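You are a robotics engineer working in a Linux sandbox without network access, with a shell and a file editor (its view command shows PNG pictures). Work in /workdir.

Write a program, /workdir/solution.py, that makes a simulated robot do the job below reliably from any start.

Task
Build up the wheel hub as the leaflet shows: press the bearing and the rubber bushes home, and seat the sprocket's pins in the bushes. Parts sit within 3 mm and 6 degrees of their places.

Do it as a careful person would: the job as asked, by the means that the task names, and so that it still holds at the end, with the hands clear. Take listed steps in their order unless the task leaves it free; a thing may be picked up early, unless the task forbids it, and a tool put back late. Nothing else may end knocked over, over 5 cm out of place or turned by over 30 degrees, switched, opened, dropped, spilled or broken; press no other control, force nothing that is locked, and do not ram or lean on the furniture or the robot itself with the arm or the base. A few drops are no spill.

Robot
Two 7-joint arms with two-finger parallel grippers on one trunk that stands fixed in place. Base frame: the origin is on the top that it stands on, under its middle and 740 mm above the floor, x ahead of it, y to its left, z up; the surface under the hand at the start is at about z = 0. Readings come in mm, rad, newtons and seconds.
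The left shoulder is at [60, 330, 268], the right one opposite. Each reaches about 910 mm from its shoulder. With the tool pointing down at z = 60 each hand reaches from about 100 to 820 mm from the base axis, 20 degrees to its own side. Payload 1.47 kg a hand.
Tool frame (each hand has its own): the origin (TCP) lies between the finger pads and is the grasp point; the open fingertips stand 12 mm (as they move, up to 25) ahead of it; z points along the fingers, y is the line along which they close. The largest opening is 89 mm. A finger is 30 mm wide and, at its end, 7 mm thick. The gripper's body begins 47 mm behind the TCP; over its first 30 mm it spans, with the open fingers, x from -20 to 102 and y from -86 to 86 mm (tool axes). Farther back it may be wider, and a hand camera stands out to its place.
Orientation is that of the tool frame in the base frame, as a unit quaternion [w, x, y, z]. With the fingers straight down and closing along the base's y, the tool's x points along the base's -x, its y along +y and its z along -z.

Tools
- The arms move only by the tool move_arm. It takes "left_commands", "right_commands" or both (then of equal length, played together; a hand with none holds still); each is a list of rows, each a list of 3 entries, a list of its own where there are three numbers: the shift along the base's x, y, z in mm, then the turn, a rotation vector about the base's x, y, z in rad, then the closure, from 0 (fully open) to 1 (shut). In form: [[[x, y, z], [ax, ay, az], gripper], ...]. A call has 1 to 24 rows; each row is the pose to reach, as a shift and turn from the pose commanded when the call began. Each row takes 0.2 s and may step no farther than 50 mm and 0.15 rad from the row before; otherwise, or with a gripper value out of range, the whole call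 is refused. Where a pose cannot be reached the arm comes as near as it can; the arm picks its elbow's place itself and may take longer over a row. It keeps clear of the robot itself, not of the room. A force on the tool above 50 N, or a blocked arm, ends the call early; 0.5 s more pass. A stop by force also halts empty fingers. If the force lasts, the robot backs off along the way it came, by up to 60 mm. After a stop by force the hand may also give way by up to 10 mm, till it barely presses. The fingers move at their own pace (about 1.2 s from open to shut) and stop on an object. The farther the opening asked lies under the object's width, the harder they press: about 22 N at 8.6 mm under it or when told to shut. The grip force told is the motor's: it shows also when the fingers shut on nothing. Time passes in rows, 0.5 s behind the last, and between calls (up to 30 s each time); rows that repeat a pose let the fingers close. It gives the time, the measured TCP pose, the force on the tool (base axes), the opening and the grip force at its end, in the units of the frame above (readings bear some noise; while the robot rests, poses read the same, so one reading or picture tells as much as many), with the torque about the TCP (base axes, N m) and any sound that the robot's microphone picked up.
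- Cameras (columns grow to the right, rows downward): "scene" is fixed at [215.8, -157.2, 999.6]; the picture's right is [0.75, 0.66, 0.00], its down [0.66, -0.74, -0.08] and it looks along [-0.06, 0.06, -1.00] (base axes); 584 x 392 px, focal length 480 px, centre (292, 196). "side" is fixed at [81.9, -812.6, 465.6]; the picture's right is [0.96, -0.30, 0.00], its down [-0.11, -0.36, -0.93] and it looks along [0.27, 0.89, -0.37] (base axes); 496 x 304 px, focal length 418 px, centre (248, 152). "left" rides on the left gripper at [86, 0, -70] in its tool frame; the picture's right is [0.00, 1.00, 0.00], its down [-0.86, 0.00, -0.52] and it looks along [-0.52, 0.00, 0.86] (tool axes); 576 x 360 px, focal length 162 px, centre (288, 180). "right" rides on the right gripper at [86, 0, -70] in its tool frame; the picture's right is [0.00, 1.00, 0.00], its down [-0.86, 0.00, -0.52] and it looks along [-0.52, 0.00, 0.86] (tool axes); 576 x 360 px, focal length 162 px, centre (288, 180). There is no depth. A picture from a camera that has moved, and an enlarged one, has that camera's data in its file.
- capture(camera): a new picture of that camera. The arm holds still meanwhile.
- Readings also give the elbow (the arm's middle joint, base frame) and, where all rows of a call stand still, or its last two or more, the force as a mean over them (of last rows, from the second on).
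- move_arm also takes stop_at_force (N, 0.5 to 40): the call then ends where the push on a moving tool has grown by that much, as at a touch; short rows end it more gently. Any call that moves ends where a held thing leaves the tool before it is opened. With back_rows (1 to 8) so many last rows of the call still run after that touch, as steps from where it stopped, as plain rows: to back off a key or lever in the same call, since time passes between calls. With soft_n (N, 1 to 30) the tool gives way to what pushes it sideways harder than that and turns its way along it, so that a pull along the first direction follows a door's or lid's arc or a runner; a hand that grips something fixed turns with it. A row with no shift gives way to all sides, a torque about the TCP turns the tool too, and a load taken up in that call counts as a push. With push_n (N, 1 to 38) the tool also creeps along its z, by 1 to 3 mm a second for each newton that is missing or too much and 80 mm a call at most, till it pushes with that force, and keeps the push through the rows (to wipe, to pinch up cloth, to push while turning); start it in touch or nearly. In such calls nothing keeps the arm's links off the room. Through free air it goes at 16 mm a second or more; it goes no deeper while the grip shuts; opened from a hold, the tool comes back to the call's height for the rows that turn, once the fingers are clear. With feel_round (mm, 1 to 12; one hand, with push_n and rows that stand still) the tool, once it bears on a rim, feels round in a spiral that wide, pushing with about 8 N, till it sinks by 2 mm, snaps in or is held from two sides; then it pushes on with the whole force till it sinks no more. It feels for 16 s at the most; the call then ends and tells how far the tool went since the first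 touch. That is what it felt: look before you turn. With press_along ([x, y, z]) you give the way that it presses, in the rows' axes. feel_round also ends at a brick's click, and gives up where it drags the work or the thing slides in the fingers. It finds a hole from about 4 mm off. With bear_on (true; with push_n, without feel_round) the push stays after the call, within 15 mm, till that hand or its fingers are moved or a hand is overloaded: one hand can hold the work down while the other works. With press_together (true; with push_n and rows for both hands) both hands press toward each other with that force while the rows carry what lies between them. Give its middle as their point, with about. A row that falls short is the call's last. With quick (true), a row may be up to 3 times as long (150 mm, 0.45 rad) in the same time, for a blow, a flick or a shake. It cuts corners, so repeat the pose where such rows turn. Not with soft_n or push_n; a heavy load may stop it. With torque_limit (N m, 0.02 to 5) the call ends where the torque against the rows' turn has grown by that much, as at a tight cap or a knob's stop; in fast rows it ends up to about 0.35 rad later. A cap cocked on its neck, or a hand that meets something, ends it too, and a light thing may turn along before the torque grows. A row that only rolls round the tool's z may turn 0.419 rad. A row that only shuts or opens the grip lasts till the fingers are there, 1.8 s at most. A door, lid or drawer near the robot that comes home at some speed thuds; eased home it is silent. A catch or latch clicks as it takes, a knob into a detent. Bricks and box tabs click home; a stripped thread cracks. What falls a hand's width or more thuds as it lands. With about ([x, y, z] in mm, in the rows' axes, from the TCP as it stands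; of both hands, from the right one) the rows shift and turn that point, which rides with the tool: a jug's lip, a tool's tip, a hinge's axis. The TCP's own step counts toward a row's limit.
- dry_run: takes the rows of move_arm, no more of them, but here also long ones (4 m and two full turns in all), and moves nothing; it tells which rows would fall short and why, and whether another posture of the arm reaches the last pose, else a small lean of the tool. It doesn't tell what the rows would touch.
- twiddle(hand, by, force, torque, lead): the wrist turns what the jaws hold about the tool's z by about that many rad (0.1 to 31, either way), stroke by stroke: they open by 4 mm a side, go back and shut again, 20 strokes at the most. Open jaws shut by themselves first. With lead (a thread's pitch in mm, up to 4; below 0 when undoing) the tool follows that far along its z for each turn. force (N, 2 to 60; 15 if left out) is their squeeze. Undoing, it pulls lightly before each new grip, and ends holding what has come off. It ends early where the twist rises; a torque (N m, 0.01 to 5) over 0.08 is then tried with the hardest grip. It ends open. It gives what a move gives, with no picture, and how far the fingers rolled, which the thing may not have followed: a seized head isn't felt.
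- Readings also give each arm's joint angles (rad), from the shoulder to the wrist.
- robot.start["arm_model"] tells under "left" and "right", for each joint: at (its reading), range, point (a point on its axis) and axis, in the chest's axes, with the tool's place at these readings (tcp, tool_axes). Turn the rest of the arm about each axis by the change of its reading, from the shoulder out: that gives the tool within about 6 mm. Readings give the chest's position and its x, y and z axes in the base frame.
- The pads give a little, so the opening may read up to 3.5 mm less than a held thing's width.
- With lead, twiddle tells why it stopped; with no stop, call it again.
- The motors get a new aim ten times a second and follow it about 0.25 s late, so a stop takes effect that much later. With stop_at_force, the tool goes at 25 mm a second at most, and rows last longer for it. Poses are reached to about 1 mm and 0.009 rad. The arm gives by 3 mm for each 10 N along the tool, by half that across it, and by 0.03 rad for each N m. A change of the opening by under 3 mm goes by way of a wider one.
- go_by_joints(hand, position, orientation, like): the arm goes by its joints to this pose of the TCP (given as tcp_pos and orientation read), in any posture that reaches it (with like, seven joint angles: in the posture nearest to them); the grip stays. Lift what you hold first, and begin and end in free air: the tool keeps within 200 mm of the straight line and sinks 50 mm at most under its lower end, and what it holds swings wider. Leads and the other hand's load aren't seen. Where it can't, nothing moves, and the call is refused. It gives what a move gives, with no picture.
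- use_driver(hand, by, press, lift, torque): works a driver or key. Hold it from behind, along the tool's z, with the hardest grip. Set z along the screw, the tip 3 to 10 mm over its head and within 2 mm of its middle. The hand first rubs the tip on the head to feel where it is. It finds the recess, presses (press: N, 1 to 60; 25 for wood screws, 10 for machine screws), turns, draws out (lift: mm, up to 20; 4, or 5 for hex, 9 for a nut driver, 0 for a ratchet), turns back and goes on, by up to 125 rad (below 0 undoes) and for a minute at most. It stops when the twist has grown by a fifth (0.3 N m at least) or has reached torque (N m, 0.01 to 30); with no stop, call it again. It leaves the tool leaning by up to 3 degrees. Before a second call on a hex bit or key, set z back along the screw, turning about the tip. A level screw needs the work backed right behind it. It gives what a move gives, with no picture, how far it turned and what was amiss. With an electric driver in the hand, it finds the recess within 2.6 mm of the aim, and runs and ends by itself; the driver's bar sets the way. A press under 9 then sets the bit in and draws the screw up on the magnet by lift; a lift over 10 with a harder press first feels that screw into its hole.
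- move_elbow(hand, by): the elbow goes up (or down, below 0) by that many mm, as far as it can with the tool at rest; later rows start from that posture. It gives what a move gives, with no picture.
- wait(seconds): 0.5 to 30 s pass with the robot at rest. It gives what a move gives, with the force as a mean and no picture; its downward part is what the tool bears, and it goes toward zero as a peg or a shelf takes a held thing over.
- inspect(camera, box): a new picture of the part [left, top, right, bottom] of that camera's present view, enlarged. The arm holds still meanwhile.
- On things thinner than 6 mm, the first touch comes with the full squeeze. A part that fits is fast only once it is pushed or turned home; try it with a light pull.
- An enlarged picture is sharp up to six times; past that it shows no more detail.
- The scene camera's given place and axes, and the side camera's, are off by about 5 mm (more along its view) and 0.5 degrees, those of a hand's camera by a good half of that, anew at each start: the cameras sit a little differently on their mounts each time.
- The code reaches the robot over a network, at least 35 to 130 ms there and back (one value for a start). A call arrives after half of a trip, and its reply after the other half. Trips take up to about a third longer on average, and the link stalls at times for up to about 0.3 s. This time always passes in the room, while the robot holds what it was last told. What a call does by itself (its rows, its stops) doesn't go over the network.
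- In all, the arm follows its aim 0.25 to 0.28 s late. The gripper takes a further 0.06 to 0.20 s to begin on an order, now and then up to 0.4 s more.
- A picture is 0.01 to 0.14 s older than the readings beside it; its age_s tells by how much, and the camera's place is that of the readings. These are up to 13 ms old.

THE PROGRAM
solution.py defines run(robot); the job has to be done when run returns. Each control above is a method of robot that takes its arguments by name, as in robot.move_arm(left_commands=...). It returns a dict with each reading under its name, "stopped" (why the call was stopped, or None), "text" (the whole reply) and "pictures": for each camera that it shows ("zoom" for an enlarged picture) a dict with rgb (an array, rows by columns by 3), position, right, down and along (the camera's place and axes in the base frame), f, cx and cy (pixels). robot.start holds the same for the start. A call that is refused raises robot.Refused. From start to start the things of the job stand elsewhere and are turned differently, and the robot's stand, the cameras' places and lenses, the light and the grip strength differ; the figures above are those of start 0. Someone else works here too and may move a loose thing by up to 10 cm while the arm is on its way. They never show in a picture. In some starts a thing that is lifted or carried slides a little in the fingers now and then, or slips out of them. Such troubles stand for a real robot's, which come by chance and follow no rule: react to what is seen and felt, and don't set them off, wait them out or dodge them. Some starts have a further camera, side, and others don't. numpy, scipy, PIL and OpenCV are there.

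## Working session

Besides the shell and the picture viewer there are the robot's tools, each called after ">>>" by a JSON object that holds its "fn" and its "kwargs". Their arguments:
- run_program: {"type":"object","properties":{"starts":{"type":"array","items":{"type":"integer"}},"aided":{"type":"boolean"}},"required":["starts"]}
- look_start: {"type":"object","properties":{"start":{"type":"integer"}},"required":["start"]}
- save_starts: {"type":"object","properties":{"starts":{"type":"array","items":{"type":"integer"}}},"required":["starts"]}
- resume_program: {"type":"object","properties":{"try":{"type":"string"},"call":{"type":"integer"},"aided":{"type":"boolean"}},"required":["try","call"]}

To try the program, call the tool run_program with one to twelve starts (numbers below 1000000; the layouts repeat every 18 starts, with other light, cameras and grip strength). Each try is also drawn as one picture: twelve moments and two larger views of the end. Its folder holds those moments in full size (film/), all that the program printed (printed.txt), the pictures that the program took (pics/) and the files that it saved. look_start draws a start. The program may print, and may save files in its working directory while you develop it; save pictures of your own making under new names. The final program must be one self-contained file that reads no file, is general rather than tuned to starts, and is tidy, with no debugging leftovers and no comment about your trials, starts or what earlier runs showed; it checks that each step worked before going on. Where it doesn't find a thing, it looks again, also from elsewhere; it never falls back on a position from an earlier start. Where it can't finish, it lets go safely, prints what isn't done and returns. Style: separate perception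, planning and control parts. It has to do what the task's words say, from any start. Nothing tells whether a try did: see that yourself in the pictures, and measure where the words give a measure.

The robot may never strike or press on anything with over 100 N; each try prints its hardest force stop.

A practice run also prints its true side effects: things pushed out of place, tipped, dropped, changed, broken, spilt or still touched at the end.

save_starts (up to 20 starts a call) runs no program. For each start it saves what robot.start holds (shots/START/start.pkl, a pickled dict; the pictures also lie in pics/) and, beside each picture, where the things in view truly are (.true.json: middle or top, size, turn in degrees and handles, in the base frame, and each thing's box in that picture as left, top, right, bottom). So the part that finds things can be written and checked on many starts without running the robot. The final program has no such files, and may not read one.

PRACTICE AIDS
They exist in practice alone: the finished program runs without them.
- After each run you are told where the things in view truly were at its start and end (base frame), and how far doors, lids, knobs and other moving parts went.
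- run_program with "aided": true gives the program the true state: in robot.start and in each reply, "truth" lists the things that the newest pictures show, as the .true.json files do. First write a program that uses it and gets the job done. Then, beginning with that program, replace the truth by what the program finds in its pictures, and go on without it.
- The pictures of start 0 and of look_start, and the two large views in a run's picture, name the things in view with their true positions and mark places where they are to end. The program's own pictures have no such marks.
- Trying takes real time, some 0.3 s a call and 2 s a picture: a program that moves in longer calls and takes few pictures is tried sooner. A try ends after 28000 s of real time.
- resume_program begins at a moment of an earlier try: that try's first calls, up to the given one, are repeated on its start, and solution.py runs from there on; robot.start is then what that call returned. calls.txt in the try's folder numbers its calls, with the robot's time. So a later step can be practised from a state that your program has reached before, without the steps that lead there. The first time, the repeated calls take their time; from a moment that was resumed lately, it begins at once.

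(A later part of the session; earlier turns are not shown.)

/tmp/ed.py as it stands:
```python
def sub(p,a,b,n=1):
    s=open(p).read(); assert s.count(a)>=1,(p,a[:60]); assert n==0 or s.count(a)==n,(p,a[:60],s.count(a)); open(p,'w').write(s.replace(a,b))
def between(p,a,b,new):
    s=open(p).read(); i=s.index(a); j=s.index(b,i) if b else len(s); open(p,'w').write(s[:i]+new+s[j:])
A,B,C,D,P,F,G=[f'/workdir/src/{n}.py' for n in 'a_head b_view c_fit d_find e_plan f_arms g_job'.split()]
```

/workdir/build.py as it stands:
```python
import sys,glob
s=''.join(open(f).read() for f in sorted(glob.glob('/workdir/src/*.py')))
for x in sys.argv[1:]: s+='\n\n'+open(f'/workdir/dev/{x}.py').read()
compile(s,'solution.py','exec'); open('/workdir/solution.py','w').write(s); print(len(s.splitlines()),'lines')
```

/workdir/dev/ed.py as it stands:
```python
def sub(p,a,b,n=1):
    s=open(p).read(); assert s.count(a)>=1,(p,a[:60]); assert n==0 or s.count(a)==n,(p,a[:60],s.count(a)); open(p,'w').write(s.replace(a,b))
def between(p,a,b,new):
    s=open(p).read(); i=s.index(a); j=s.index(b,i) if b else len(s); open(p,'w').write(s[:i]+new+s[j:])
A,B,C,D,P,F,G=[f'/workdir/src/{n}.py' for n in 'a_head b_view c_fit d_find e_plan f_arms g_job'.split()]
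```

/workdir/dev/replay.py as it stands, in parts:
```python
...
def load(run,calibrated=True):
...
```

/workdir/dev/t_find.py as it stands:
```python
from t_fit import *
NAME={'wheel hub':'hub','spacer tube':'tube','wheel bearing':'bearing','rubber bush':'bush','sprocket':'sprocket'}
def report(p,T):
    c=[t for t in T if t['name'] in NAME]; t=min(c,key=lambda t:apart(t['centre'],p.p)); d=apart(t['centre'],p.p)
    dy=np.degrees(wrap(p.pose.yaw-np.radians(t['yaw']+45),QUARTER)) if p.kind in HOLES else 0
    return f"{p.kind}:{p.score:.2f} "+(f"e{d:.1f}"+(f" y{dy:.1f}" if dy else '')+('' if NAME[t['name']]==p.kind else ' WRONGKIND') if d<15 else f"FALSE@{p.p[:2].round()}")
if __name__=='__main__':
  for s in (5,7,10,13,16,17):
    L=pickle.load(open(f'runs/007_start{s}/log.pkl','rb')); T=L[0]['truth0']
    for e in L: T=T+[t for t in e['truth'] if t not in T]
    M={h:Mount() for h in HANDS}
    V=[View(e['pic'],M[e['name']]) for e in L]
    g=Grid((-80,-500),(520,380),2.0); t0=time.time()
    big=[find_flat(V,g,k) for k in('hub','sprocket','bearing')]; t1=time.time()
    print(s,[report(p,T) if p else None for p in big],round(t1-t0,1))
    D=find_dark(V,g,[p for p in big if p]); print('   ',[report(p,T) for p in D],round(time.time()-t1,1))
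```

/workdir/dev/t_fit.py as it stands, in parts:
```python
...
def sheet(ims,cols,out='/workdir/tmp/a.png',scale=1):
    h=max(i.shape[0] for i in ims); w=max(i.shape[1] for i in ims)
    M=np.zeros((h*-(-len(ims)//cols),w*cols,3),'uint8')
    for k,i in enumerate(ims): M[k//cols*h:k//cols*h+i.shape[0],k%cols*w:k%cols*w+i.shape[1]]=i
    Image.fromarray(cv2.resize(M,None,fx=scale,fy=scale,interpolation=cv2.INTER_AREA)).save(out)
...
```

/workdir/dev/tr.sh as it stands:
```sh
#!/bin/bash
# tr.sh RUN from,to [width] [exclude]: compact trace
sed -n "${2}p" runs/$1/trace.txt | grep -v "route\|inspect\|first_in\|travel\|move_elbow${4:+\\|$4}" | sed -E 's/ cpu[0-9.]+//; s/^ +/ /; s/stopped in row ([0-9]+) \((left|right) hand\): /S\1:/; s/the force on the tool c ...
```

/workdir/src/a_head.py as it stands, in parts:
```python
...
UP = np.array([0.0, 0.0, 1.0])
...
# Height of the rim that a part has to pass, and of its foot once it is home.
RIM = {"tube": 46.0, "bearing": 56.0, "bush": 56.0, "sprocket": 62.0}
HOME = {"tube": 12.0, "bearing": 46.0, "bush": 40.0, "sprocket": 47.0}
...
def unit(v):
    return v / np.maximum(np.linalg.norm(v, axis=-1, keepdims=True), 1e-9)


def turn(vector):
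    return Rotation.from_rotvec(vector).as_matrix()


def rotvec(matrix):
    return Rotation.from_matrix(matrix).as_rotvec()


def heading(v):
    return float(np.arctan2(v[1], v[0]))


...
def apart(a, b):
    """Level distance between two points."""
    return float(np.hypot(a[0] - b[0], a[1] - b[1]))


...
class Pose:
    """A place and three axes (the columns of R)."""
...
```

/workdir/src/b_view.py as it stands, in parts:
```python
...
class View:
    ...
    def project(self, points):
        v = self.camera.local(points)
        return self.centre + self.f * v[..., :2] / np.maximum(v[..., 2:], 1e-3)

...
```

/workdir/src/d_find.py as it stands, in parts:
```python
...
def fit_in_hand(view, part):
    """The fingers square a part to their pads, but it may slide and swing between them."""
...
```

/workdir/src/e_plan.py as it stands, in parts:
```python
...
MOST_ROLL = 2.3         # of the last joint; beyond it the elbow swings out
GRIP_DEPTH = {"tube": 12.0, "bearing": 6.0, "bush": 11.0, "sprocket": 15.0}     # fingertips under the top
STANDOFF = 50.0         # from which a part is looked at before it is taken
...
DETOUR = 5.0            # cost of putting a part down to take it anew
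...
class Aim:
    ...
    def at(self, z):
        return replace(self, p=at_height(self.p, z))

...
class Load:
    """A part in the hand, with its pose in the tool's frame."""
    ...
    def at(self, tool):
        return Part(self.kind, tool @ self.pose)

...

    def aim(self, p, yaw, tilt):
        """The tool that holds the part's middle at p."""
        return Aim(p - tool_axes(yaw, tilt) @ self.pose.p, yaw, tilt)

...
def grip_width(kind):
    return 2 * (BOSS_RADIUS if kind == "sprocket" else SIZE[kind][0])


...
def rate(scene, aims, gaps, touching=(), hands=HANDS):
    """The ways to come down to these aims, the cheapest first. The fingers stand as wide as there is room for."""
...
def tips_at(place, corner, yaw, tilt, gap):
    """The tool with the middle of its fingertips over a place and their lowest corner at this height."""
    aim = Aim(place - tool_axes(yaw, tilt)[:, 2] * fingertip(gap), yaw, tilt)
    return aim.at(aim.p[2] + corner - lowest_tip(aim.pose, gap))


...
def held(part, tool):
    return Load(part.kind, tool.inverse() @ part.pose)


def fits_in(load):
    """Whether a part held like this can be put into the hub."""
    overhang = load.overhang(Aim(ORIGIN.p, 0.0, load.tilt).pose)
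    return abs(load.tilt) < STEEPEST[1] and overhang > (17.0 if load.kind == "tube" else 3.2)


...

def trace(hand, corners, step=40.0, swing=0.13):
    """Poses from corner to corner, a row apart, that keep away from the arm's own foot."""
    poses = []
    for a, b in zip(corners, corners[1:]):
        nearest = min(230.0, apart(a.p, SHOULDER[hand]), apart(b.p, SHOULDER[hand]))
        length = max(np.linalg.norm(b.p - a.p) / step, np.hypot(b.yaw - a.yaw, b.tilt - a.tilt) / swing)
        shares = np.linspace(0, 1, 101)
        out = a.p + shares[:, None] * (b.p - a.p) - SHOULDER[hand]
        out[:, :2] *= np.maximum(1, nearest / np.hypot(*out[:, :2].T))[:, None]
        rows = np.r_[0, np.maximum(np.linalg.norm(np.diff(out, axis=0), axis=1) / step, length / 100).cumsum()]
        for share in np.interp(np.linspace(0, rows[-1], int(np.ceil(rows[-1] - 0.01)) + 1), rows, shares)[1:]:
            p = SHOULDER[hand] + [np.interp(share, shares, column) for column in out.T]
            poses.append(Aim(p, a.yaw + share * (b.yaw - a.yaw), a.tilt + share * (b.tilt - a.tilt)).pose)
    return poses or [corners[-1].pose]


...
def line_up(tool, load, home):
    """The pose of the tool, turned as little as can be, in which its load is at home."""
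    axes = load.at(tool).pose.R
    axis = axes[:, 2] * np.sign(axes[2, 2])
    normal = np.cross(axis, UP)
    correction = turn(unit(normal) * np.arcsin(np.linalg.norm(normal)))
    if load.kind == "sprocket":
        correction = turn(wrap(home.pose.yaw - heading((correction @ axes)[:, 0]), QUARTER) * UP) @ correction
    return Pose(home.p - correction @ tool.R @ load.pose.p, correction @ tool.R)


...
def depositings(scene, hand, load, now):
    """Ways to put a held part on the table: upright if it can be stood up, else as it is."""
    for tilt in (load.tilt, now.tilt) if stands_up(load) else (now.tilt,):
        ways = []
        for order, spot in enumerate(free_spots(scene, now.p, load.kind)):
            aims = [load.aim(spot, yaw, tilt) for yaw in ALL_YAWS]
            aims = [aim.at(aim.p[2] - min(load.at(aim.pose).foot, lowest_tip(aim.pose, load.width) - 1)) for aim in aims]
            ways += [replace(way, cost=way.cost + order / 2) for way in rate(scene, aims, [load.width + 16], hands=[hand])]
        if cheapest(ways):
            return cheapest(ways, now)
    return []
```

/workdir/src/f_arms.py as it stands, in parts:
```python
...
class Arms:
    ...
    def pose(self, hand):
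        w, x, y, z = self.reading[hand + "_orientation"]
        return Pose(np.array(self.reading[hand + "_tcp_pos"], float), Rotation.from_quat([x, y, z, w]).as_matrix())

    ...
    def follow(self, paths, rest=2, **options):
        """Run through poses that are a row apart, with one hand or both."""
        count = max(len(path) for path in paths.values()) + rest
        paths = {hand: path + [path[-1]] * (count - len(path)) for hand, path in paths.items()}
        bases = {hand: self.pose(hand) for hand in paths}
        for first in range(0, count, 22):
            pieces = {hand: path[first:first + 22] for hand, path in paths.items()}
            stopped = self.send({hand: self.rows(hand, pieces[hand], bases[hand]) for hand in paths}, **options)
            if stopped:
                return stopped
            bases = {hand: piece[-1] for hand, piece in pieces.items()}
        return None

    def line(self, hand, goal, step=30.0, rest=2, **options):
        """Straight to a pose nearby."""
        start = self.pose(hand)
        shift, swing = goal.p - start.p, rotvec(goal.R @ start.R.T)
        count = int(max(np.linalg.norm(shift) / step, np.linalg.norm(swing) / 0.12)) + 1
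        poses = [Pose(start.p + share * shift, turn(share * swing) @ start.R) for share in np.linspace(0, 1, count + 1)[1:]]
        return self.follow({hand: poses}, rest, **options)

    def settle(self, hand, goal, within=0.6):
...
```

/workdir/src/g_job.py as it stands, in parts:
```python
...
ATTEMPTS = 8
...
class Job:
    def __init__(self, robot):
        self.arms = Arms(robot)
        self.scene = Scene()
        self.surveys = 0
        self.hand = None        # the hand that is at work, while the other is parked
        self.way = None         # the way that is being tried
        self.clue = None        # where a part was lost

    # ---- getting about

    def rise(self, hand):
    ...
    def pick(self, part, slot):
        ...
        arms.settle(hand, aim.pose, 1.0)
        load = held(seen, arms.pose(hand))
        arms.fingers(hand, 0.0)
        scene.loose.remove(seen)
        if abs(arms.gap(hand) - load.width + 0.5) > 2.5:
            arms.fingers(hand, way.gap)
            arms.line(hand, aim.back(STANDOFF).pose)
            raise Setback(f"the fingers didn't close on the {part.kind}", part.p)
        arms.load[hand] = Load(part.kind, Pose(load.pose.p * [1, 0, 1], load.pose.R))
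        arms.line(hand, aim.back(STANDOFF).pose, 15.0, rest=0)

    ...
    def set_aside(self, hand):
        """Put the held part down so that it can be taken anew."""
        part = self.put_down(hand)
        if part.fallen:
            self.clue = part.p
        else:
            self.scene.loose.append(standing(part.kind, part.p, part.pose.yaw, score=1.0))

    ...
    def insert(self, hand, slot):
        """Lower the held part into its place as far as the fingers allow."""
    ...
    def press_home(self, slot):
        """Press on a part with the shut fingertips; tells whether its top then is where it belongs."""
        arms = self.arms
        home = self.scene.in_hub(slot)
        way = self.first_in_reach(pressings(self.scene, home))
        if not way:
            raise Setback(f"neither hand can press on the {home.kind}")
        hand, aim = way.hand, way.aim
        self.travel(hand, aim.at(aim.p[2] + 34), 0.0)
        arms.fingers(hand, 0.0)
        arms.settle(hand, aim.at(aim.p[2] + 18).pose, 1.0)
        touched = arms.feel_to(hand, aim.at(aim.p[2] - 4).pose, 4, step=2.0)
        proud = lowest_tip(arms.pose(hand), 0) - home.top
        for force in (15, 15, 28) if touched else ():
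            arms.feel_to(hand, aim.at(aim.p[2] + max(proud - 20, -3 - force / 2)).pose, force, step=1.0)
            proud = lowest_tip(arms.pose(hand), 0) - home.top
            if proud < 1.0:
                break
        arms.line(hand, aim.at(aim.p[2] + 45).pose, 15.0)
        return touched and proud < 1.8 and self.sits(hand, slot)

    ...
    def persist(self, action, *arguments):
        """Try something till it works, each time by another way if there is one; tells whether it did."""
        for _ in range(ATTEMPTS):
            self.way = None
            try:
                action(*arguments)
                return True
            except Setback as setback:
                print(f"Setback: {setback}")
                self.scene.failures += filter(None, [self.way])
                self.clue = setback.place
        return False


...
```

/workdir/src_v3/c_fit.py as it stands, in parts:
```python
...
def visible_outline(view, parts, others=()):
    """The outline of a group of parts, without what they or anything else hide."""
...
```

```bash
cd /workdir; rm -rf src_v4; cp -r src src_v4; cat > /tmp/e1.py <<'EOF'
import sys; sys.path.insert(0,'/tmp')
from ed import *
sub(A,'RIM = {"tube": 46.0,','RIM = {"tube": 40.0,')
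sub(A,'''def heading(v):''','''def swing(a, b):
    """The least turn that takes one direction into another, less than a quarter turn away."""
    normal = np.cross(a, b)
    return turn(unit(normal) * np.arcsin(min(1.0, np.linalg.norm(normal))))


def heading(v):''')
sub(P,'GRIP_DEPTH = {"tube": 12.0,','GRIP_DEPTH = {"tube": 11.0,')
sub(P,'overhang > (17.0 if','overhang > (20.0 if')
sub(P,'''    axis = axes[:, 2] * np.sign(axes[2, 2])
    normal = np.cross(axis, UP)
    correction = turn(unit(normal) * np.arcsin(np.linalg.norm(normal)))
''','''    correction = swing(axes[:, 2] * np.sign(axes[2, 2]), UP)
''')
sub(P,'''    def aim(self, p, yaw, tilt):
        """The tool that holds''','''    def squared(self):
        """As the closing fingers leave the part: in their middle, and square to their pads."""
        axis = self.pose.R[:, 2]
        square = unit(axis * ([0, 1, 0] if self.endwise else [1, 0, 1]))
        return Load(self.kind, Pose(self.pose.p * [1, 0, 1], swing(axis, square) @ self.pose.R))

    def aim(self, p, yaw, tilt):
        """The tool that holds''')
sub(G,'arms.load[hand] = Load(part.kind, Pose(load.pose.p * [1, 0, 1], load.pose.R))','arms.load[hand] = load.squared()')
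sub(P,'def trace(hand, corners, step=40.0, swing=0.13):','''def between(start, goal, step, angle=0.12):
    """Poses on the straight way to a goal, a row apart."""
    shift, spin = goal.p - start.p, rotvec(goal.R @ start.R.T)
    count = int(max(np.linalg.norm(shift) / step, np.linalg.norm(spin) / angle)) + 1
    return [Pose(start.p + share * shift, turn(share * spin) @ start.R) for share in np.linspace(0, 1, count + 1)[1:]]


def trace(hand, corners, step=40.0, angle=0.13):''')
sub(P,'np.hypot(b.yaw - a.yaw, b.tilt - a.tilt) / swing)','np.hypot(b.yaw - a.yaw, b.tilt - a.tilt) / angle)')
sub(F,'''        start = self.pose(hand)
        shift, swing = goal.p - start.p, rotvec(goal.R @ start.R.T)
        count = int(max(np.linalg.norm(shift) / step, np.linalg.norm(swing) / 0.12)) + 1
        poses = [Pose(start.p + share * shift, turn(share * swing) @ start.R) for share in np.linspace(0, 1, count + 1)[1:]]
        return self.follow({hand: poses}, rest, **options)
''','''        return self.follow({hand: between(self.pose(hand), goal, step)}, rest, **options)
''')
sub(F,'''        count = max(len(path) for path in paths.values()) + rest
        paths = {hand: path + [path[-1]] * (count - len(path)) for hand, path in paths.items()}
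        bases = {hand: self.pose(hand) for hand in paths}
''','''        bases = {hand: self.pose(hand) for hand in paths}
        paths = {hand: between(bases[hand], path[0], 45.0, 0.14) + path[1:] for hand, path in paths.items()}
        count = max(len(path) for path in paths.values()) + rest
        paths = {hand: path + [path[-1]] * (count - len(path)) for hand, path in paths.items()}
''')
sub(P,'''    """Ways to put a held part on the table: upright if it can be stood up, else as it is."""
''','''    """Ways to put a held part on the table: upright if it can be stood up, else as it is,
    and best so that it can then be taken at a slant."""
    def onward(part):
        width = grip_width(part.kind)
        slanted = [tips_at(part.p, 2.5, heading(part.pose.R[:, 2]) + half, 0.5, width) for half in (0, np.pi)]
        return min([3 * DETOUR] + [way.cost for way in rate(scene, slanted, [width + 18])]) if part.fallen else 0.0

''')
sub(P,'''            ways += [replace(way, cost=way.cost + order / 2) for way in rate(scene, aims, [load.width + 16], hands=[hand])]
''','''            ways += [replace(way, cost=way.cost + order / 2 + onward(load.at(way.aim.pose)))
                     for way in rate(scene, aims, [load.width + 16], hands=[hand])]
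''')
sub(G,'''        if part.fallen:
            self.clue = part.p
''','''        if part.fallen:
            self.scene.failures.append(self.way)
            self.clue = part.p
''')
sub(G,'''        for _ in range(ATTEMPTS):
            self.way = None
''','''        self.clue = None
        for _ in range(ATTEMPTS):
            self.way = None
''')
sub(G,'''                self.clue = setback.place
''','''                self.clue = self.clue if setback.place is None else setback.place
''')
sub(G,'for force in (15, 15, 28) if touched','for force in (15, 15, 26, 36) if touched')
EOF
python3 /tmp/e1.py; grep -n "swing" src/*.py | cut -c1-150; python3 build.py shim; python3 -c "import solution"
```

```text
src/a_head.py:76:def swing(a, b):
src/d_find.py:217:    """The fingers square a part to their pads, but it may slide and swing between them."""
src/d_find.py:223:    swings = [Pose(part.p, turn(angle * closing) @ part.pose.R) for angle in np.radians([0, -8, 8, -16, 16])]
src/d_find.py:224:    guesses = [slide_onto([view], [Part(part.kind, pose)], 8, axes.T[1:]) for pose in swings]
src/e_plan.py:10:MOST_ROLL = 2.3         # of the last joint; beyond it the elbow swings out
src/e_plan.py:89:        return Load(self.kind, Pose(self.pose.p * [1, 0, 1], swing(axis, square) @ self.pose.R))
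src/e_plan.py:454:    correction = swing(axes[:, 2] * np.sign(axes[2, 2]), UP)
2073 lines
```

>>> {"fn": "run_program", "kwargs": {"starts": [108,109,110,111,112,113]}}

```text
start 108: the program ran to its end; ended at 373 s after 261 calls; force stops 0; side effects: none; picture: runs/017_start108/film.png
truly, at the start (base frame, mm): wheel hub middle [279.0, -41.0, 28.0], turned 176.0 degrees; spacer tube middle [108.0, -96.0, 17.0], turned -124.0 degrees; sprocket middle [313.0, -244.0, 21.0], turned 10.0 degrees; wheel bearing middle [271.0, 196.0, 5.0], turned 150.0 degrees; rubber bush middle [245.0, 66.0, 11.0], turned 102.0 degrees; rubber bush middle [162.0, 37.0, 11.0], turned 110.0 degrees; rubber bush middle [155.0, -25.0, 11.0], turned 102.0 degrees; rubber bush middle [101.0, 85.0, 11.0], turned -36.0 degrees; wheel hub leaflet middle [519.0, 25.0, 133.0], turned -84.0 degrees; rusty spring middle [415.0, 285.0, 59.0], turned -90.0 degrees; blue shroud middle [330.0, 285.0, 39.0], turned -90.0 degrees; brass float middle [235.0, -415.0, 18.0], turned -90.0 degrees; carburettor leaflet middle [464.0, -540.0, 133.0], turned -90.0 degrees; new spring middle [385.0, 370.0, 59.0], turned -90.0 degrees; top eye middle [245.0, 300.0, 21.0], turned -90.0 degrees; float chamber lid middle [150.0, -415.0, 17.0], turned -90.0 degrees
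truly, at the end (base frame, mm): wheel hub middle [279.0, -41.0, 28.0], turned 176.0 degrees; spacer tube middle [280.0, -42.0, 29.0], turned -127.0 degrees; sprocket middle [279.0, -41.0, 68.0], turned -4.0 degrees; wheel bearing middle [279.0, -41.0, 51.0], turned 150.0 degrees; rubber bush middle [251.0, -67.0, 51.0], turned 106.0 degrees; rubber bush middle [304.0, -70.0, 51.0], turned 107.0 degrees; rubber bush middle [308.0, -16.0, 51.0], turned 99.0 degrees; rubber bush middle [254.0, -13.0, 51.0], turned -35.0 degrees; wheel hub leaflet middle [519.0, 25.0, 133.0], turned -84.0 degrees; scrap tray middle [325.0, 645.0, 15.0], turned -90.0 degrees; new spring middle [385.0, 370.0, 59.0], turned -90.0 degrees; blue shroud middle [330.0, 285.0, 39.0], turned -90.0 degrees
The hub is built up.

start 109: the program ran to its end; ended at 457 s after 300 calls; force stops 0; side effects: none; picture: runs/017_start109/film.png
truly, at the start (base frame, mm): wheel hub middle [217.0, -44.0, 28.0], turned 0.0 degrees; spacer tube middle [329.0, -105.0, 17.0], turned -128.0 degrees; sprocket middle [283.0, -230.0, 21.0], turned 26.0 degrees; wheel bearing middle [182.0, 162.0, 5.0], turned -153.0 degrees; rubber bush middle [113.0, 64.0, 11.0], turned 150.0 degrees; rubber bush middle [388.0, 98.0, 11.0], turned -42.0 degrees; rubber bush middle [400.0, 32.0, 11.0], turned -41.0 degrees; rubber bush middle [316.0, 36.0, 11.0], turned 123.0 degrees; wheel hub leaflet middle [567.0, 14.0, 133.0], turned -84.0 degrees; rusty spring middle [415.0, 285.0, 59.0], turned -90.0 degrees; blue shroud middle [330.0, 285.0, 39.0], turned -90.0 degrees; new spring middle [385.0, 370.0, 59.0], turned -90.0 degrees; top eye middle [245.0, 300.0, 21.0], turned -90.0 degrees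; spring guide middle [310.0, 370.0, 9.0], turned -90.0 degrees; carburettor leaflet middle [464.0, -540.0, 133.0], turned -90.0 degrees; brass float middle [235.0, -415.0, 18.0], turned -90.0 degrees
truly, at the end (base frame, mm): wheel hub middle [217.0, -44.0, 28.0], turned 0.0 degrees; spacer tube middle [217.0, -44.0, 29.0], turned -134.0 degrees; sprocket middle [282.0, -225.0, 21.0], turned 180.0 degrees; wheel bearing middle [217.0, -44.0, 51.0], turned -155.0 degrees; rubber bush middle [244.0, -17.0, 51.0], turned 158.0 degrees; rubber bush middle [190.0, -17.0, 51.0], turned -24.0 degrees; rubber bush middle [190.0, -71.0, 51.0], turned -40.0 degrees; rubber bush middle [243.0, -71.0, 51.0], turned 126.0 degrees; brass float middle [235.0, -415.0, 18.0], turned -90.0 degrees; float chamber lid middle [150.0, -415.0, 17.0], turned -90.0 degrees; scrap tray middle [325.0, 645.0, 15.0], turned -90.0 degrees; fuel union middle [70.0, -408.0, 6.0], turned -90.0 degrees; new spring middle [385.0, 370.0, 59.0], turned -90.0 degrees; carburettor leaflet middle [464.0, -540.0, 133.0], turned -90.0 degrees; wheel hub leaflet middle [567.0, 14.0, 133.0], turned -84.0 degrees
Setback: the bush slipped out of the right hand
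Setback: the sprocket can't be made out in the hand
Setback: the sprocket can't be made out in the hand
Setback: the sprocket can't be made out in the hand
Setback: the sprocket can't be made out in the hand
Setback: the sprocket can't be made out in the hand
Setback: the sprocket can't be made out in the hand
Setback: the sprocket can't be made out in the hand
Setback: the sprocket can't be made out in the hand
Not done: sprocket

start 110: the program ran to its end; ended at 433 s after 296 calls; force stops 0; side effects: none; picture: runs/017_start110/film.png
truly, at the start (base frame, mm): wheel hub middle [227.0, -54.0, 28.0], turned -115.0 degrees; spacer tube middle [107.0, 179.0, 17.0], turned 160.0 degrees; sprocket middle [198.0, -255.0, 21.0], turned 65.0 degrees; wheel bearing middle [307.0, 121.0, 5.0], turned 61.0 degrees; rubber bush middle [246.0, 240.0, 11.0], turned 87.0 degrees; rubber bush middle [235.0, 145.0, 11.0], turned 73.0 degrees; rubber bush middle [297.0, 68.0, 11.0], turned -31.0 degrees; rubber bush middle [238.0, 82.0, 11.0], turned -75.0 degrees; rusty spring middle [415.0, 285.0, 59.0], turned -90.0 degrees; blue shroud middle [330.0, 285.0, 39.0], turned -90.0 degrees; new spring middle [385.0, 370.0, 59.0], turned -90.0 degrees; wheel hub leaflet middle [554.0, -24.0, 133.0], turned -92.0 degrees; top eye middle [245.0, 300.0, 21.0], turned -90.0 degrees; spring guide middle [310.0, 370.0, 9.0], turned -90.0 degrees; new bump stop middle [245.0, 380.0, 10.0], turned -90.0 degrees; brass float middle [235.0, -415.0, 18.0], turned -90.0 degrees
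truly, at the end (base frame, mm): wheel hub middle [227.0, -54.0, 28.0], turned -115.0 degrees; spacer tube middle [228.0, -54.0, 29.0], turned -136.0 degrees; sprocket middle [227.0, -55.0, 68.0], turned 65.0 degrees; wheel bearing middle [227.0, -54.0, 51.0], turned 47.0 degrees; rubber bush middle [192.0, -68.0, 51.0], turned 86.0 degrees; rubber bush middle [241.0, -90.0, 51.0], turned 65.0 degrees; rubber bush middle [214.0, -19.0, 51.0], turned -26.0 degrees; rubber bush middle [263.0, -41.0, 51.0], turned -71.0 degrees; wheel hub leaflet middle [554.0, -24.0, 133.0], turned -92.0 degrees; scrap tray middle [325.0, 645.0, 15.0], turned -90.0 degrees; new spring middle [385.0, 370.0, 59.0], turned -90.0 degrees
Setback: the tube isn't where it was
Setback: neither hand can take the tube
Setback: the left hand didn't get to its place
The hub is built up.

start 111: the program ran to its end; ended at 369 s after 261 calls; force stops 0; side effects: none; picture: runs/017_start111/film.png
truly, at the start (base frame, mm): wheel hub middle [304.0, -90.0, 28.0], turned -67.0 degrees; spacer tube middle [211.0, 57.0, 17.0], turned 176.0 degrees; sprocket middle [227.0, -279.0, 21.0], turned 125.0 degrees; wheel bearing middle [262.0, 110.0, 5.0], turned 76.0 degrees; rubber bush middle [133.0, 80.0, 11.0], turned 66.0 degrees; rubber bush middle [175.0, -48.0, 11.0], turned 63.0 degrees; rubber bush middle [94.0, 233.0, 11.0], turned -139.0 degrees; rubber bush middle [393.0, 147.0, 11.0], turned 98.0 degrees; rusty spring middle [415.0, 285.0, 59.0], turned -90.0 degrees; blue shroud middle [330.0, 285.0, 39.0], turned -90.0 degrees; wheel hub leaflet middle [566.0, -26.0, 133.0], turned -88.0 degrees; new spring middle [385.0, 370.0, 59.0], turned -90.0 degrees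; top eye middle [245.0, 300.0, 21.0], turned -90.0 degrees; spring guide middle [310.0, 370.0, 9.0], turned -90.0 degrees; carburettor leaflet middle [464.0, -540.0, 133.0], turned -90.0 degrees; brass float middle [235.0, -415.0, 18.0], turned -90.0 degrees
truly, at the end (base frame, mm): wheel hub middle [304.0, -90.0, 28.0], turned -67.0 degrees; spacer tube middle [304.0, -90.0, 29.0], turned 173.0 degrees; sprocket middle [303.0, -90.0, 68.0], turned 113.0 degrees; wheel bearing middle [304.0, -90.0, 51.0], turned 76.0 degrees; rubber bush middle [339.0, -105.0, 51.0], turned 62.0 degrees; rubber bush middle [290.0, -126.0, 51.0], turned 69.0 degrees; rubber bush middle [269.0, -76.0, 51.0], turned -143.0 degrees; rubber bush middle [318.0, -55.0, 51.0], turned 101.0 degrees; wheel hub leaflet middle [566.0, -26.0, 133.0], turned -88.0 degrees; scrap tray middle [325.0, 645.0, 15.0], turned -90.0 degrees; new spring middle [385.0, 370.0, 59.0], turned -90.0 degrees
The hub is built up.

start 112: the program ran to its end; ended at 482 s after 298 calls; force stops 0; side effects: none; picture: runs/017_start112/film.png
truly, at the start (base frame, mm): wheel hub middle [221.0, -19.0, 28.0], turned 172.0 degrees; spacer tube middle [262.0, 156.0, 17.0], turned 92.0 degrees; sprocket middle [212.0, -285.0, 21.0], turned -81.0 degrees; wheel bearing middle [192.0, 126.0, 5.0], turned 19.0 degrees; rubber bush middle [248.0, 206.0, 11.0], turned -110.0 degrees; rubber bush middle [228.0, -147.0, 11.0], turned -45.0 degrees; rubber bush middle [138.0, 160.0, 11.0], turned -96.0 degrees; rubber bush middle [349.0, -5.0, 11.0], turned 26.0 degrees; rusty spring middle [415.0, 285.0, 59.0], turned -90.0 degrees; blue shroud middle [330.0, 285.0, 39.0], turned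 -90.0 degrees; new spring middle [385.0, 370.0, 59.0], turned -90.0 degrees; top eye middle [245.0, 300.0, 21.0], turned -90.0 degrees; wheel hub leaflet middle [552.0, 6.0, 133.0], turned -78.0 degrees; spring guide middle [310.0, 370.0, 9.0], turned -90.0 degrees; new bump stop middle [245.0, 380.0, 10.0], turned -90.0 degrees; brass float middle [235.0, -415.0, 18.0], turned -90.0 degrees
truly, at the end (base frame, mm): wheel hub middle [221.0, -19.0, 28.0], turned 172.0 degrees; spacer tube middle [221.0, -19.0, 29.0], turned 74.0 degrees; sprocket middle [221.0, -19.0, 68.0], turned -98.0 degrees; wheel bearing middle [221.0, -19.0, 51.0], turned 16.0 degrees; rubber bush middle [198.0, 11.0, 51.0], turned -115.0 degrees; rubber bush middle [251.0, 4.0, 51.0], turned -21.0 degrees; rubber bush middle [190.0, -42.0, 51.0], turned -83.0 degrees; rubber bush middle [244.0, -49.0, 51.0], turned 20.0 degrees; scrap tray middle [325.0, 645.0, 15.0], turned -90.0 degrees; wheel hub leaflet middle [552.0, 6.0, 133.0], turned -78.0 degrees; new spring middle [385.0, 370.0, 59.0], turned -90.0 degrees; blue shroud middle [330.0, 285.0, 39.0], turned -90.0 degrees
Setback: the tube slipped out of the left hand
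Setback: the tube isn't where it was
The hub is built up.

start 113: the program ran to its end; ended at 619 s after 346 calls; force stops 0; side effects: none; picture: runs/017_start113/film.png
truly, at the start (base frame, mm): wheel hub middle [307.0, 33.0, 28.0], turned 25.0 degrees; spacer tube middle [423.0, 165.0, 17.0], turned -90.0 degrees; sprocket middle [309.0, -203.0, 21.0], turned 75.0 degrees; wheel bearing middle [149.0, -87.0, 5.0], turned -114.0 degrees; rubber bush middle [100.0, 21.0, 11.0], turned 24.0 degrees; rubber bush middle [151.0, -25.0, 11.0], turned -3.0 degrees; rubber bush middle [126.0, -143.0, 11.0], turned -60.0 degrees; rubber bush middle [396.0, 218.0, 11.0], turned 125.0 degrees; brass float middle [235.0, -415.0, 18.0], turned -90.0 degrees; wheel hub leaflet middle [534.0, -74.0, 133.0], turned -89.0 degrees; carburettor leaflet middle [464.0, -540.0, 133.0], turned -90.0 degrees; float chamber lid middle [150.0, -415.0, 17.0], turned -90.0 degrees; rusty spring middle [415.0, 285.0, 59.0], turned -90.0 degrees; blue shroud middle [330.0, 285.0, 39.0], turned -90.0 degrees; carburettor body middle [209.0, -540.0, 38.0], turned -90.0 degrees; top eye middle [245.0, 300.0, 21.0], turned -90.0 degrees
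truly, at the end (base frame, mm): wheel hub middle [307.0, 32.0, 28.0], turned 26.0 degrees; spacer tube middle [365.0, 175.0, 8.0], turned -136.0 degrees; sprocket middle [307.0, 33.0, 68.0], turned 115.0 degrees; wheel bearing middle [307.0, 32.0, 51.0], turned -116.0 degrees; rubber bush middle [295.0, -3.0, 51.0], turned 17.0 degrees; rubber bush middle [343.0, 20.0, 51.0], turned -20.0 degrees; rubber bush middle [320.0, 68.0, 51.0], turned -59.0 degrees; rubber bush middle [272.0, 45.0, 51.0], turned 122.0 degrees; wheel hub leaflet middle [534.0, -74.0, 133.0], turned -89.0 degrees; blue shroud middle [330.0, 285.0, 39.0], turned -90.0 degrees; rusty spring middle [415.0, 285.0, 59.0], turned -90.0 degrees; top eye middle [245.0, 300.0, 21.0], turned -90.0 degrees; scrap tray middle [325.0, 645.0, 15.0], turned -90.0 degrees; new spring middle [385.0, 370.0, 59.0], turned -90.0 degrees
Setback: the fingers didn't close on the tube
Setback: the tube slipped out of the left hand
Setback: no tube was found
The hub is built up.
```

```bash
cd /workdir; n=$(grep -n -m1 "do_step 1" runs/017_start113/trace.txt | cut -d: -f1); dev/tr.sh 017_start113 "1,$n" 210 "see_hub\|^ *-> View\|^ *#[0-9]* t[0-9.]* [0-9]*  [lr] .* [lr] \[" | sed -n '12,110p'
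```

```text
 #30 t40.5 14 l [323.8 37.5 137.7] F[ 0.3 -0.5 0.2] gap88.7 
 #32 t45.5 21 l [292.7 47.6 142.1] F[ 0.4 -0.3 0.6] gap88.7 
 #34 t50.0 19 l [296.8 15.1 140.1] F[0. 0.7 0.7] gap88.7 
 -> None [ 0.2 -0.9 1.3] [-0. -0.2 -0.1] <hub [307.3 32.6 28. ] lean0.0 s0.96>
 calibrate right
 #36 t51.8 5 l [297.4 15.5 340. ] F[ 0.5 0.1 -0.4] gap88.7 
 #37 t56.0 18 l [259. 590. 420.8] F[-1.3 0.3 -0.4] gap88.7 
 #39 t63.2 22 r [322.1 -1.7 339.3] F[-1. 0.1 -1.2] gap88.7 
 #40 t65.6 9 r [325.6 28.2 140.1] F[ 0.1 0.5 -0.2] gap88.7 
 #42 t69.9 18 r [297.5 14.9 140.1] F[-1.5 0.2 0.7] gap88.7 
 #44 t74.2 18 r [293.2 46.6 140.3] F[-0.5 -0.1 0.2] gap88.7 
 -> None [ 3. 2.1 -3.6] [ 0. -0.1 -0.1] <hub [307.3 32.8 28. ] lean0.0 s0.96>
 -> 12 views [<sprocket [ 309.1 -202.9 21. ] lean0.0 s0.88>, <bearing [148.2 -87.3 5. ] lean0.0 s0.87>, <bush [151. -25.5 11. ] lean0.0 s0.82>, <bush [99.7 20.4 11. ] lean0.0 s0.82>, <bush [ 126.1 -142.6 11. ] 
 pick <tube [422. 165. 17.] lean0.0 s0.73> <tube [0. 0. 1.] lean0.0 s0.00>
 #46 t91.2 5 r [292.5 47. 338.2] F[ 0.9 -0.6 -1. ] gap88.7 
 #47 t95.8 20 r [ 259.9 -589.7 421.3] F[ 0.1 0.9 -0.6] gap88.7 
 -> Way(2.4 left Aim([422. 165. 47.7] -75 0) 40) 
 #50 t102.8 22 l [421.2 164.7 96.4] F[ 0.1 -0.2 -0.3] gap39.9 
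 #51 t103.7 2 l [421.2 164.9 96.5] F[0.3 0.4 0. ] gap39.9 
 confirm View <tube [422. 165. 17.] lean0.0 s0.73>
 -> <tube [423. 164.9 17. ] lean0.0 s0.88> 
 #53 t105.2 4 l [423.2 164.7 82.9] F[ 0.4 -0.1 -0.6] gap39.9 
 #54 t107.8 10 {'saf': 6} l [422.8 164.8 47.8] F[-1.1 1.1 0.6] gap39.9 
 #55 t109.0 3 l [422.9 164.8 48. ] F[-0.1 -0.4 0.1] gap39.9 
 #56 t110.7 2 l [423.4 165.1 48. ] F[ 0.7 0.1 -0.8] gap0.3 
 #57 t112.5 2 l [423.4 165.1 48. ] F[-0.5 1. 0.5] gap40.1 
 #58 t113.9 4 l [423.5 165.3 97.7] F[ 0.1 -1. 0.6] gap40.1 
 !! Setback("the fingers didn't close on the tube")
 !! Setback("the fingers didn't close on the tube")
 !! Setback("the fingers didn't close on the tube")
do_step 0
 bring tube 0
 gather tube
 examine tube [422. 165. 17.]
 look_round [422. 165. 17.] 106.0
 #59 t120.3 22 l [401.5 169.9 137.5] F[-0.4 -0.2 0. ] gap88.7 
 #60 t122.4 4 l [437.3 179.3 137.4] F[ 0.5 0. -0.2] gap88.7 
 #62 t127.7 22 l [189. 116.1 138.3] F[-0.7 -1.1 0.1] gap88.7 
 #63 t131.6 17 l [404.1 153.7 138.9] F[ 0.2 0.1 -0.2] gap88.7 
 #65 t133.7 7 l [407.4 151.5 137.7] F[0.2 0.1 0.3] gap88.7 
 -> 3 views 
 find_strays tube
 -> [<tube [330.2 188.4 16.3] lean0.2 s0.87>, <tube [385.6 71.2 17.1] lean43.9 s0.25>, <tube [424.8 108.9 4.9] lean89.7 s0.21>, <tube [426. 59.5 5. ] lean89.7 s0.25>] 
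 look_round [330.2 188.4 16.3] 106.0
 #67 t144.5 22 l [344.5 202.3 137.5] F[ 0.7 -0.1 -0.3] gap88.7 
 #68 t146.8 9 l [344.5 202.3 137.3] F[ 0.7 -0.1 0.2] gap88.7 
 #70 t151.3 19 l [312.8 198.9 137.2] F[0.8 0.9 1.2] gap88.7 
 #72 t155.8 19 l [324.7 168.6 138.5] F[ 0. -0.5 -0.6] gap88.7 
 -> 3 views 
 find_strays tube
 -> [<tube [330.2 188.5 16.3] lean0.3 s0.86>, <tube [330.2 188.5 16.3] lean0.3 s0.85>] 
 pick <tube [330.2 188.5 16.3] lean0.3 s0.86> <tube [0. 0. 1.] lean0.0 s0.00>
 -> Way(0.7 left Aim([330.2 188.5 47. ] 90 0) 40) 
 #75 t170.4 8 l [329.5 188.9 96.8] F[-0.5 -0.3 -0.6] gap40.2 
 confirm View <tube [330.2 188.5 16.3] lean0.3 s0.86>
 -> <tube [330.2 188.1 16.3] lean0.3 s0.87> 
 #77 t171.9 4 l [330.5 187.6 82.2] F[-0.4 0.6 0.5] gap40.2 
 #78 t174.5 10 {'saf': 6} l [330.8 188.4 46.6] F[-1. 0.2 -0.7] gap40.2 
 #79 t175.7 3 l [330.8 188.5 46.7] F[ 0.2 -0.1 0.5] gap40.2 
 #80 t177.3 2 l [330.4 188.2 46.7] F[-0.2 0.2 0.1] gap18.0 
 #81 t178.7 4 l [329.7 187.9 97.5] F[0.2 0.2 0.2] gap0.0 
 !! Setback('the tube slipped out of the left hand')
 !! Setback('the tube slipped out of the left hand')
 !! Setback('the tube slipped out of the left hand')
do_step 0
 bring tube 0
 gather tube
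 examine tube [329.7 187.5 67.1]
 look_round [329.7 187.5 67.1] 106.0
 #82 t184.3 22 l [339.4 196.3 137.5] F[ 0.4 -0.6 0.6] gap88.5 
 #83 t187.4 13 l [343.8 201.7 137.2] F[-0.8 0.2 0.7] gap88.5 
 #85 t191.9 19 l [312.6 197.7 138.5] F[0.5 0.9 0.5] gap88.5 
 #87 t195.5 15 l [316.1 173.4 137.4] F[0.2 0.4 0.8] gap88.5 
 -> 3 views 
 find_strays tube
 -> [<tube [395.7 219.2 29.6] lean10.5 s0.27>, <tube [368.5 178.3 12.4] lean89.2 s0.45>, <tube [440.9 152.9 10.3] lean76.7 s0.21>, <tube [266. 298.3 18.9] lean33.8 s0.19>, <tube [440.1 239.7 14. ] lean56.3 s0.4
 survey
 #89 t204.7 6 l [315.5 173.8 340.1] F[ 0.7 -0.3 -0.7] gap88.5 
 locate_hub
 -> True 
 -> 12 views [<sprocket [ 308.7 -203. 21. ] lean0.0 s0.89>, <bearing [148.3 -87.3 5. ] lean0.0 s0.85>, <bush [150.6 -25.7 11. ] lean0.0 s0.82>, <bush [ 125.5 -142.5 11. ] lean0.0 s0.80>, <bush [395.5 217.5 11. 
 find_strays tube
 -> [] 
 examine tube [306.6 32.5 28. ]
 look_round [306.6 32.5 28. ] 106.0
 #115 t263.3 22 l [260.1 589.6 420.3] F[-0.2 -0.5 -0.3] gap88.5 
 #117 t268.8 19 r [325.3 27.3 137. ] F[-0.2 -0.7 -0.5] gap88.7 
 #119 t273.2 19 r [297.4 15.1 138.3] F[0. 0.6 0.4] gap88.7 
 #121 t277.7 19 r [291.5 46.6 137.9] F[0.1 0.1 0.2] gap88.7 
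 -> 3 views 
 is_seated <tube [307.3 32.7 29. ] lean0.0 s0.00>
 -> False 
 find_strays tube
 -> [<tube [275.5 46. 63.9] lean30.0 s0.35>, <tube [384.7 37. 9.3] lean74.5 s0.26>, <tube [383.9 6.4 12.6] lean73.7 s0.27>] 
 !! Setback('no tube was found')
 !! Setback('no tube was found')
do_step 0
 bring tube 0
 gather tube
```

```bash
cd /workdir; n=$(grep -n -m1 "do_step 6" runs/017_start109/trace.txt | cut -d: -f1); dev/tr.sh 017_start109 "$n,$((n+60))" 200 ; cat dev/replay.py
```

```text
do_step 6
 bring sprocket 6
 pick <sprocket [ 282.9 -229.8 21. ] lean0.0 s0.86> <sprocket [ 0. 0. 40.] lean0.0 s0.00>
 -> Way(0.3 right Aim([ 282.9 -229.8 51. ] -45 0) 62) 
 #242 t372.6 10 r [ 281. -229.9 100.8] F[0.3 0.3 0.6] gap62.6 
 confirm View <sprocket [ 282.9 -229.8 21. ] lean0.0 s0.86>
 -> <sprocket [ 283.4 -229.7 21. ] lean0.0 s0.94> 
 #244 t374.2 4 r [ 284.6 -228.8 85.7] F[ 0. 0.3 -0.4] gap62.6 
 #245 t375.4 2 r [ 284.1 -229.7 85.7] F[-0.4 0.8 0.3] gap62.6 
 #246 t378.0 10 {'saf': 6} r [ 284. -230.6 51.5] F[ 0. 0.5 -0.3] gap62.6 
 #247 t379.2 3 r [ 283.1 -229.2 50.5] F[-0.6 0.4 0.1] gap62.0 
 #248 t381.3 2 r [ 283. -228.7 50.5] F[-0.2 -0.6 -0.1] gap39.9 
 #249 t382.7 4 r [ 283.1 -231.2 101. ] F[ 0.6 0.6 -4.6] gap39.5 
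 hover right <sprocket [ 0. 0. 40.] lean0.0 s0.00>
 -> Way(0.6 right Aim([216.1 -44.1 97.5] 19 0) 52) 
 #251 t386.3 14 r [141. -68.3 140.2] F[ 0.3 0.1 -4.8] gap39.5 
 see_hub right
 -> View <hub [216.8 -44. 28. ] lean0.0 s0.91>
 #253 t388.8 8 r [216.8 -45.8 140.9] F[-0.7 0.3 -4.6] gap39.5 
 see_load right
 fit_in_hand View <sprocket [217.4 -45.8 111.4] lean0.3 s0.00>
 -> <sprocket [217.9 -46.1 110.2] lean3.6 s0.16> 
 !! Setback("the sprocket can't be made out in the hand")
 !! Setback("the sprocket can't be made out in the hand")
 !! Setback("the sprocket can't be made out in the hand")
 !! Setback("the sprocket can't be made out in the hand")
do_step 6
 bring sprocket 6
 hover right <sprocket [ 0. 0. 40.] lean0.0 s0.00>
 -> Way(0.3 right Aim([217. -44.5 97.5] 109 0) 52) 
 #256 t393.4 17 r [ 242.7 -117.9 140.7] F[-0.1 0.3 -5. ] gap39.5 
 see_hub right
 -> View <hub [216.5 -44. 28. ] lean0.0 s0.94>
 #258 t395.7 7 r [216. -45.4 139.8] F[ 0.1 0.1 -4.5] gap39.5 
 see_load right
 fit_in_hand View <sprocket [215.9 -44.9 110.3] lean0.2 s0.00>
 -> <sprocket [217. -46.3 107.4] lean2.4 s0.14> 
 !! Setback("the sprocket can't be made out in the hand")
 !! Setback("the sprocket can't be made out in the hand")
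 !! Setback("the sprocket can't be made out in the hand")
from t_find import *
def load(run,calibrated=True):
    D=pickle.load(open(f'/workdir/runs/{run}/views.pkl','rb')); M={h:Mount() for h in HANDS}; V={}
    if calibrated:
        for h in HANDS: M[h].offset=D['mounts'][h]
    for e in D['views']:
        R=e['given'][1]
        v=View(dict(rgb=cv2.imdecode(e['png'],1)[...,::-1],position=e['given'][0],right=R[:,0],down=R[:,1],along=R[:,2],f=e['f'],cx=e['centre'][0]+.5,cy=e['centre'][1]+.5),M[e['hand']])
        v.tool=Pose(*e['tool']); v.screens+=finger_solids(v.tool,e['gap']); v.truth=e['truth']; v.hand=e['hand']; v.gap=e['gap']
        v.load=e['load'] and Load(e['load'][0],Pose(*e['load'][1:])); v.parts=[Part(k,Pose(p,R)) for k,p,R in e.get('scene',[])]; V[e['n']]=v
    return V,M
def show(run,ns,cols=3,scale=.8):
    V,_=load(run); ims=[]
    for n in ns:
        im=np.clip(255*(V[n].rgb/255)**.75,0,255).astype('uint8').copy(); cv2.putText(im,str(n),(4,16),0,.6,(255,255,0),1); ims.append(im)
    sheet(ims,cols,scale=scale)
if __name__=='__main__': show(sys.argv[1],eval(sys.argv[2]),*[eval(a) for a in sys.argv[3:]])
```

```bash
cd /workdir; n=$(grep -n -m1 "do_step 1" runs/017_start113/trace.txt | cut -d: -f1); dev/tr.sh 017_start113 "1,$n" 260 "see_hub\|^ *-> View\|^ *#" | tail -22; python3 build.py; python3 dev/replay.py 017_start109 "[243,252,254,259]" 2 0.9; cp tmp/a.png tmp/b.png
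```

```text
 -> 3 views 
 is_seated <tube [307.3 32.7 29. ] lean0.0 s0.00>
 -> False 
 find_strays tube
 -> [<tube [275.5 46. 63.9] lean30.0 s0.35>, <tube [384.7 37. 9.3] lean74.5 s0.26>, <tube [383.9 6.4 12.6] lean73.7 s0.27>] 
 !! Setback('no tube was found')
 !! Setback('no tube was found')
do_step 0
 bring tube 0
 gather tube
 survey
 locate_hub
 -> True 
 -> 12 views [<bearing [148.2 -87.4 5. ] lean0.0 s0.91>, <sprocket [ 309.2 -203. 21. ] lean0.0 s0.86>, <bush [150.9 -25.7 11. ] lean0.0 s0.80>, <bush [99.4 20.4 11. ] lean0.0 s0.79>, <bush [395.2 217.2 11. ] lean0.0 s0.79>, <bush [ 126.1 -143. 11. ] lean0.0 s0
 find_strays tube
 -> [<tube [347.2 20.8 51.8] lean39.3 s0.59>, <tube [299. -8.7 54.5] lean58.0 s0.67>, <tube [324.3 70.8 51.1] lean41.0 s0.61>, <tube [ -7.8 301.4 12.8] lean4.1 s0.38>] 
 examine tube [299. -8.7 54.5]
 look_round [299. -8.7 54.5] 106.0
 -> 3 views 
 is_seated <tube [307. 32.7 29. ] lean0.0 s0.00>
 -> True 
do_step 1
1978 lines
```

View /workdir/tmp/b.png

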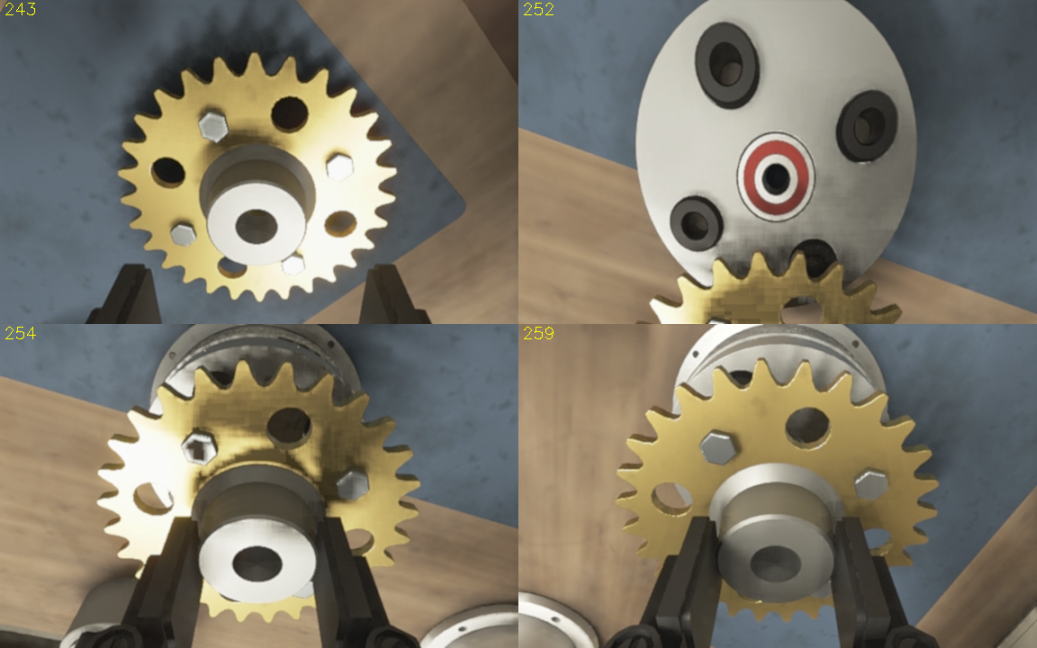

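```bash
cd /workdir; sed -n 1,60p dev/t_find.py | head -50; cat > dev/t_hand.py <<'EOF'
from replay import *
V,M=load(sys.argv[1]); ims=[]
for n in eval(sys.argv[2]):
    v=V[n]; p=v.load.at(v.tool); t=time.process_time(); q=fit_in_hand(v,p)
    h=held(q,v.tool); print(n,v.load.pose.p,'->',h.pose.p,'tilt %.1f'%np.degrees(h.tilt),'s %.2f'%q.score,'cpu %.1f'%(time.process_time()-t))
    im=np.clip(v.rgb,0,255).astype('uint8').copy()
    for part,c in ((p,(255,0,0)),(q,(0,255,0))):
        for u in v.project(visible_outline(v,[part])[0]): cv2.circle(im,tuple(np.round(u).astype(int)),1,c,-1)
    ims.append(im)
sheet(ims,2,scale=.9)
EOF
python3 dev/t_hand.py 017_start109 "[254,259]"
```

```text
from t_fit import *
NAME={'wheel hub':'hub','spacer tube':'tube','wheel bearing':'bearing','rubber bush':'bush','sprocket':'sprocket'}
def report(p,T):
    c=[t for t in T if t['name'] in NAME]; t=min(c,key=lambda t:apart(t['centre'],p.p)); d=apart(t['centre'],p.p)
    dy=np.degrees(wrap(p.pose.yaw-np.radians(t['yaw']+45),QUARTER)) if p.kind in HOLES else 0
    return f"{p.kind}:{p.score:.2f} "+(f"e{d:.1f}"+(f" y{dy:.1f}" if dy else '')+('' if NAME[t['name']]==p.kind else ' WRONGKIND') if d<15 else f"FALSE@{p.p[:2].round()}")
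if __name__=='__main__':
  for s in (5,7,10,13,16,17):
    L=pickle.load(open(f'runs/007_start{s}/log.pkl','rb')); T=L[0]['truth0']
    for e in L: T=T+[t for t in e['truth'] if t not in T]
    M={h:Mount() for h in HANDS}
    V=[View(e['pic'],M[e['name']]) for e in L]
    g=Grid((-80,-500),(520,380),2.0); t0=time.time()
    big=[find_flat(V,g,k) for k in('hub','sprocket','bearing')]; t1=time.time()
    print(s,[report(p,T) if p else None for p in big],round(t1-t0,1))
    D=find_dark(V,g,[p for p in big if p]); print('   ',[report(p,T) for p in D],round(time.time()-t1,1))
254 [ 0.63  0.   29.5 ] -> [ 0.97  0.41 30.68] tilt 2.0 s 0.16 cpu 0.4
259 [ 0.63  0.   29.5 ] -> [-1.11  0.58 32.42] tilt 1.2 s 0.14 cpu 0.4
```

View /workdir/tmp/a.png

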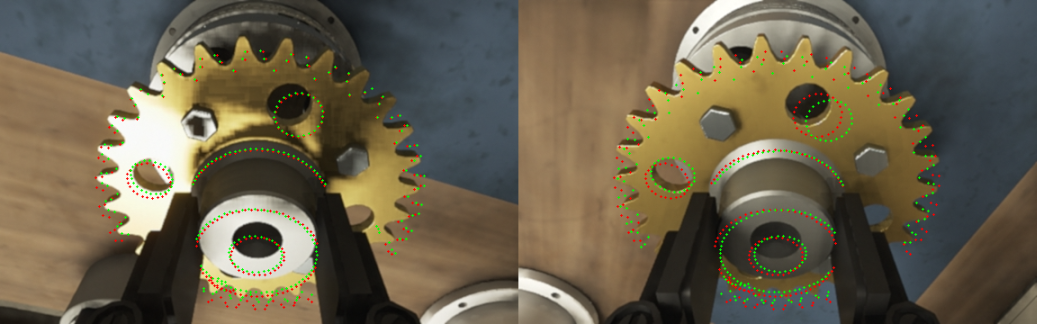

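```bash
cd /workdir; n=$(grep -n -m1 "do_step 1" runs/017_start113/trace.txt | cut -d: -f1); head -$n runs/017_start113/trace.txt | grep inspect | tail -3 | cut -c1-60; python3 dev/replay.py 017_start113 "[84,86,88,118,120,122,$(head -$n runs/017_start113/trace.txt | grep inspect | tail -3 | sed -E 's/ *#([0-9]+).*/\1/' | paste -sd,)]" 3 0.75
```

```text
          #152 inspect right [161, 49, 415, 207]
          #154 inspect right [157, 46, 418, 209]
          #156 inspect right [156, 45, 418, 209]
```

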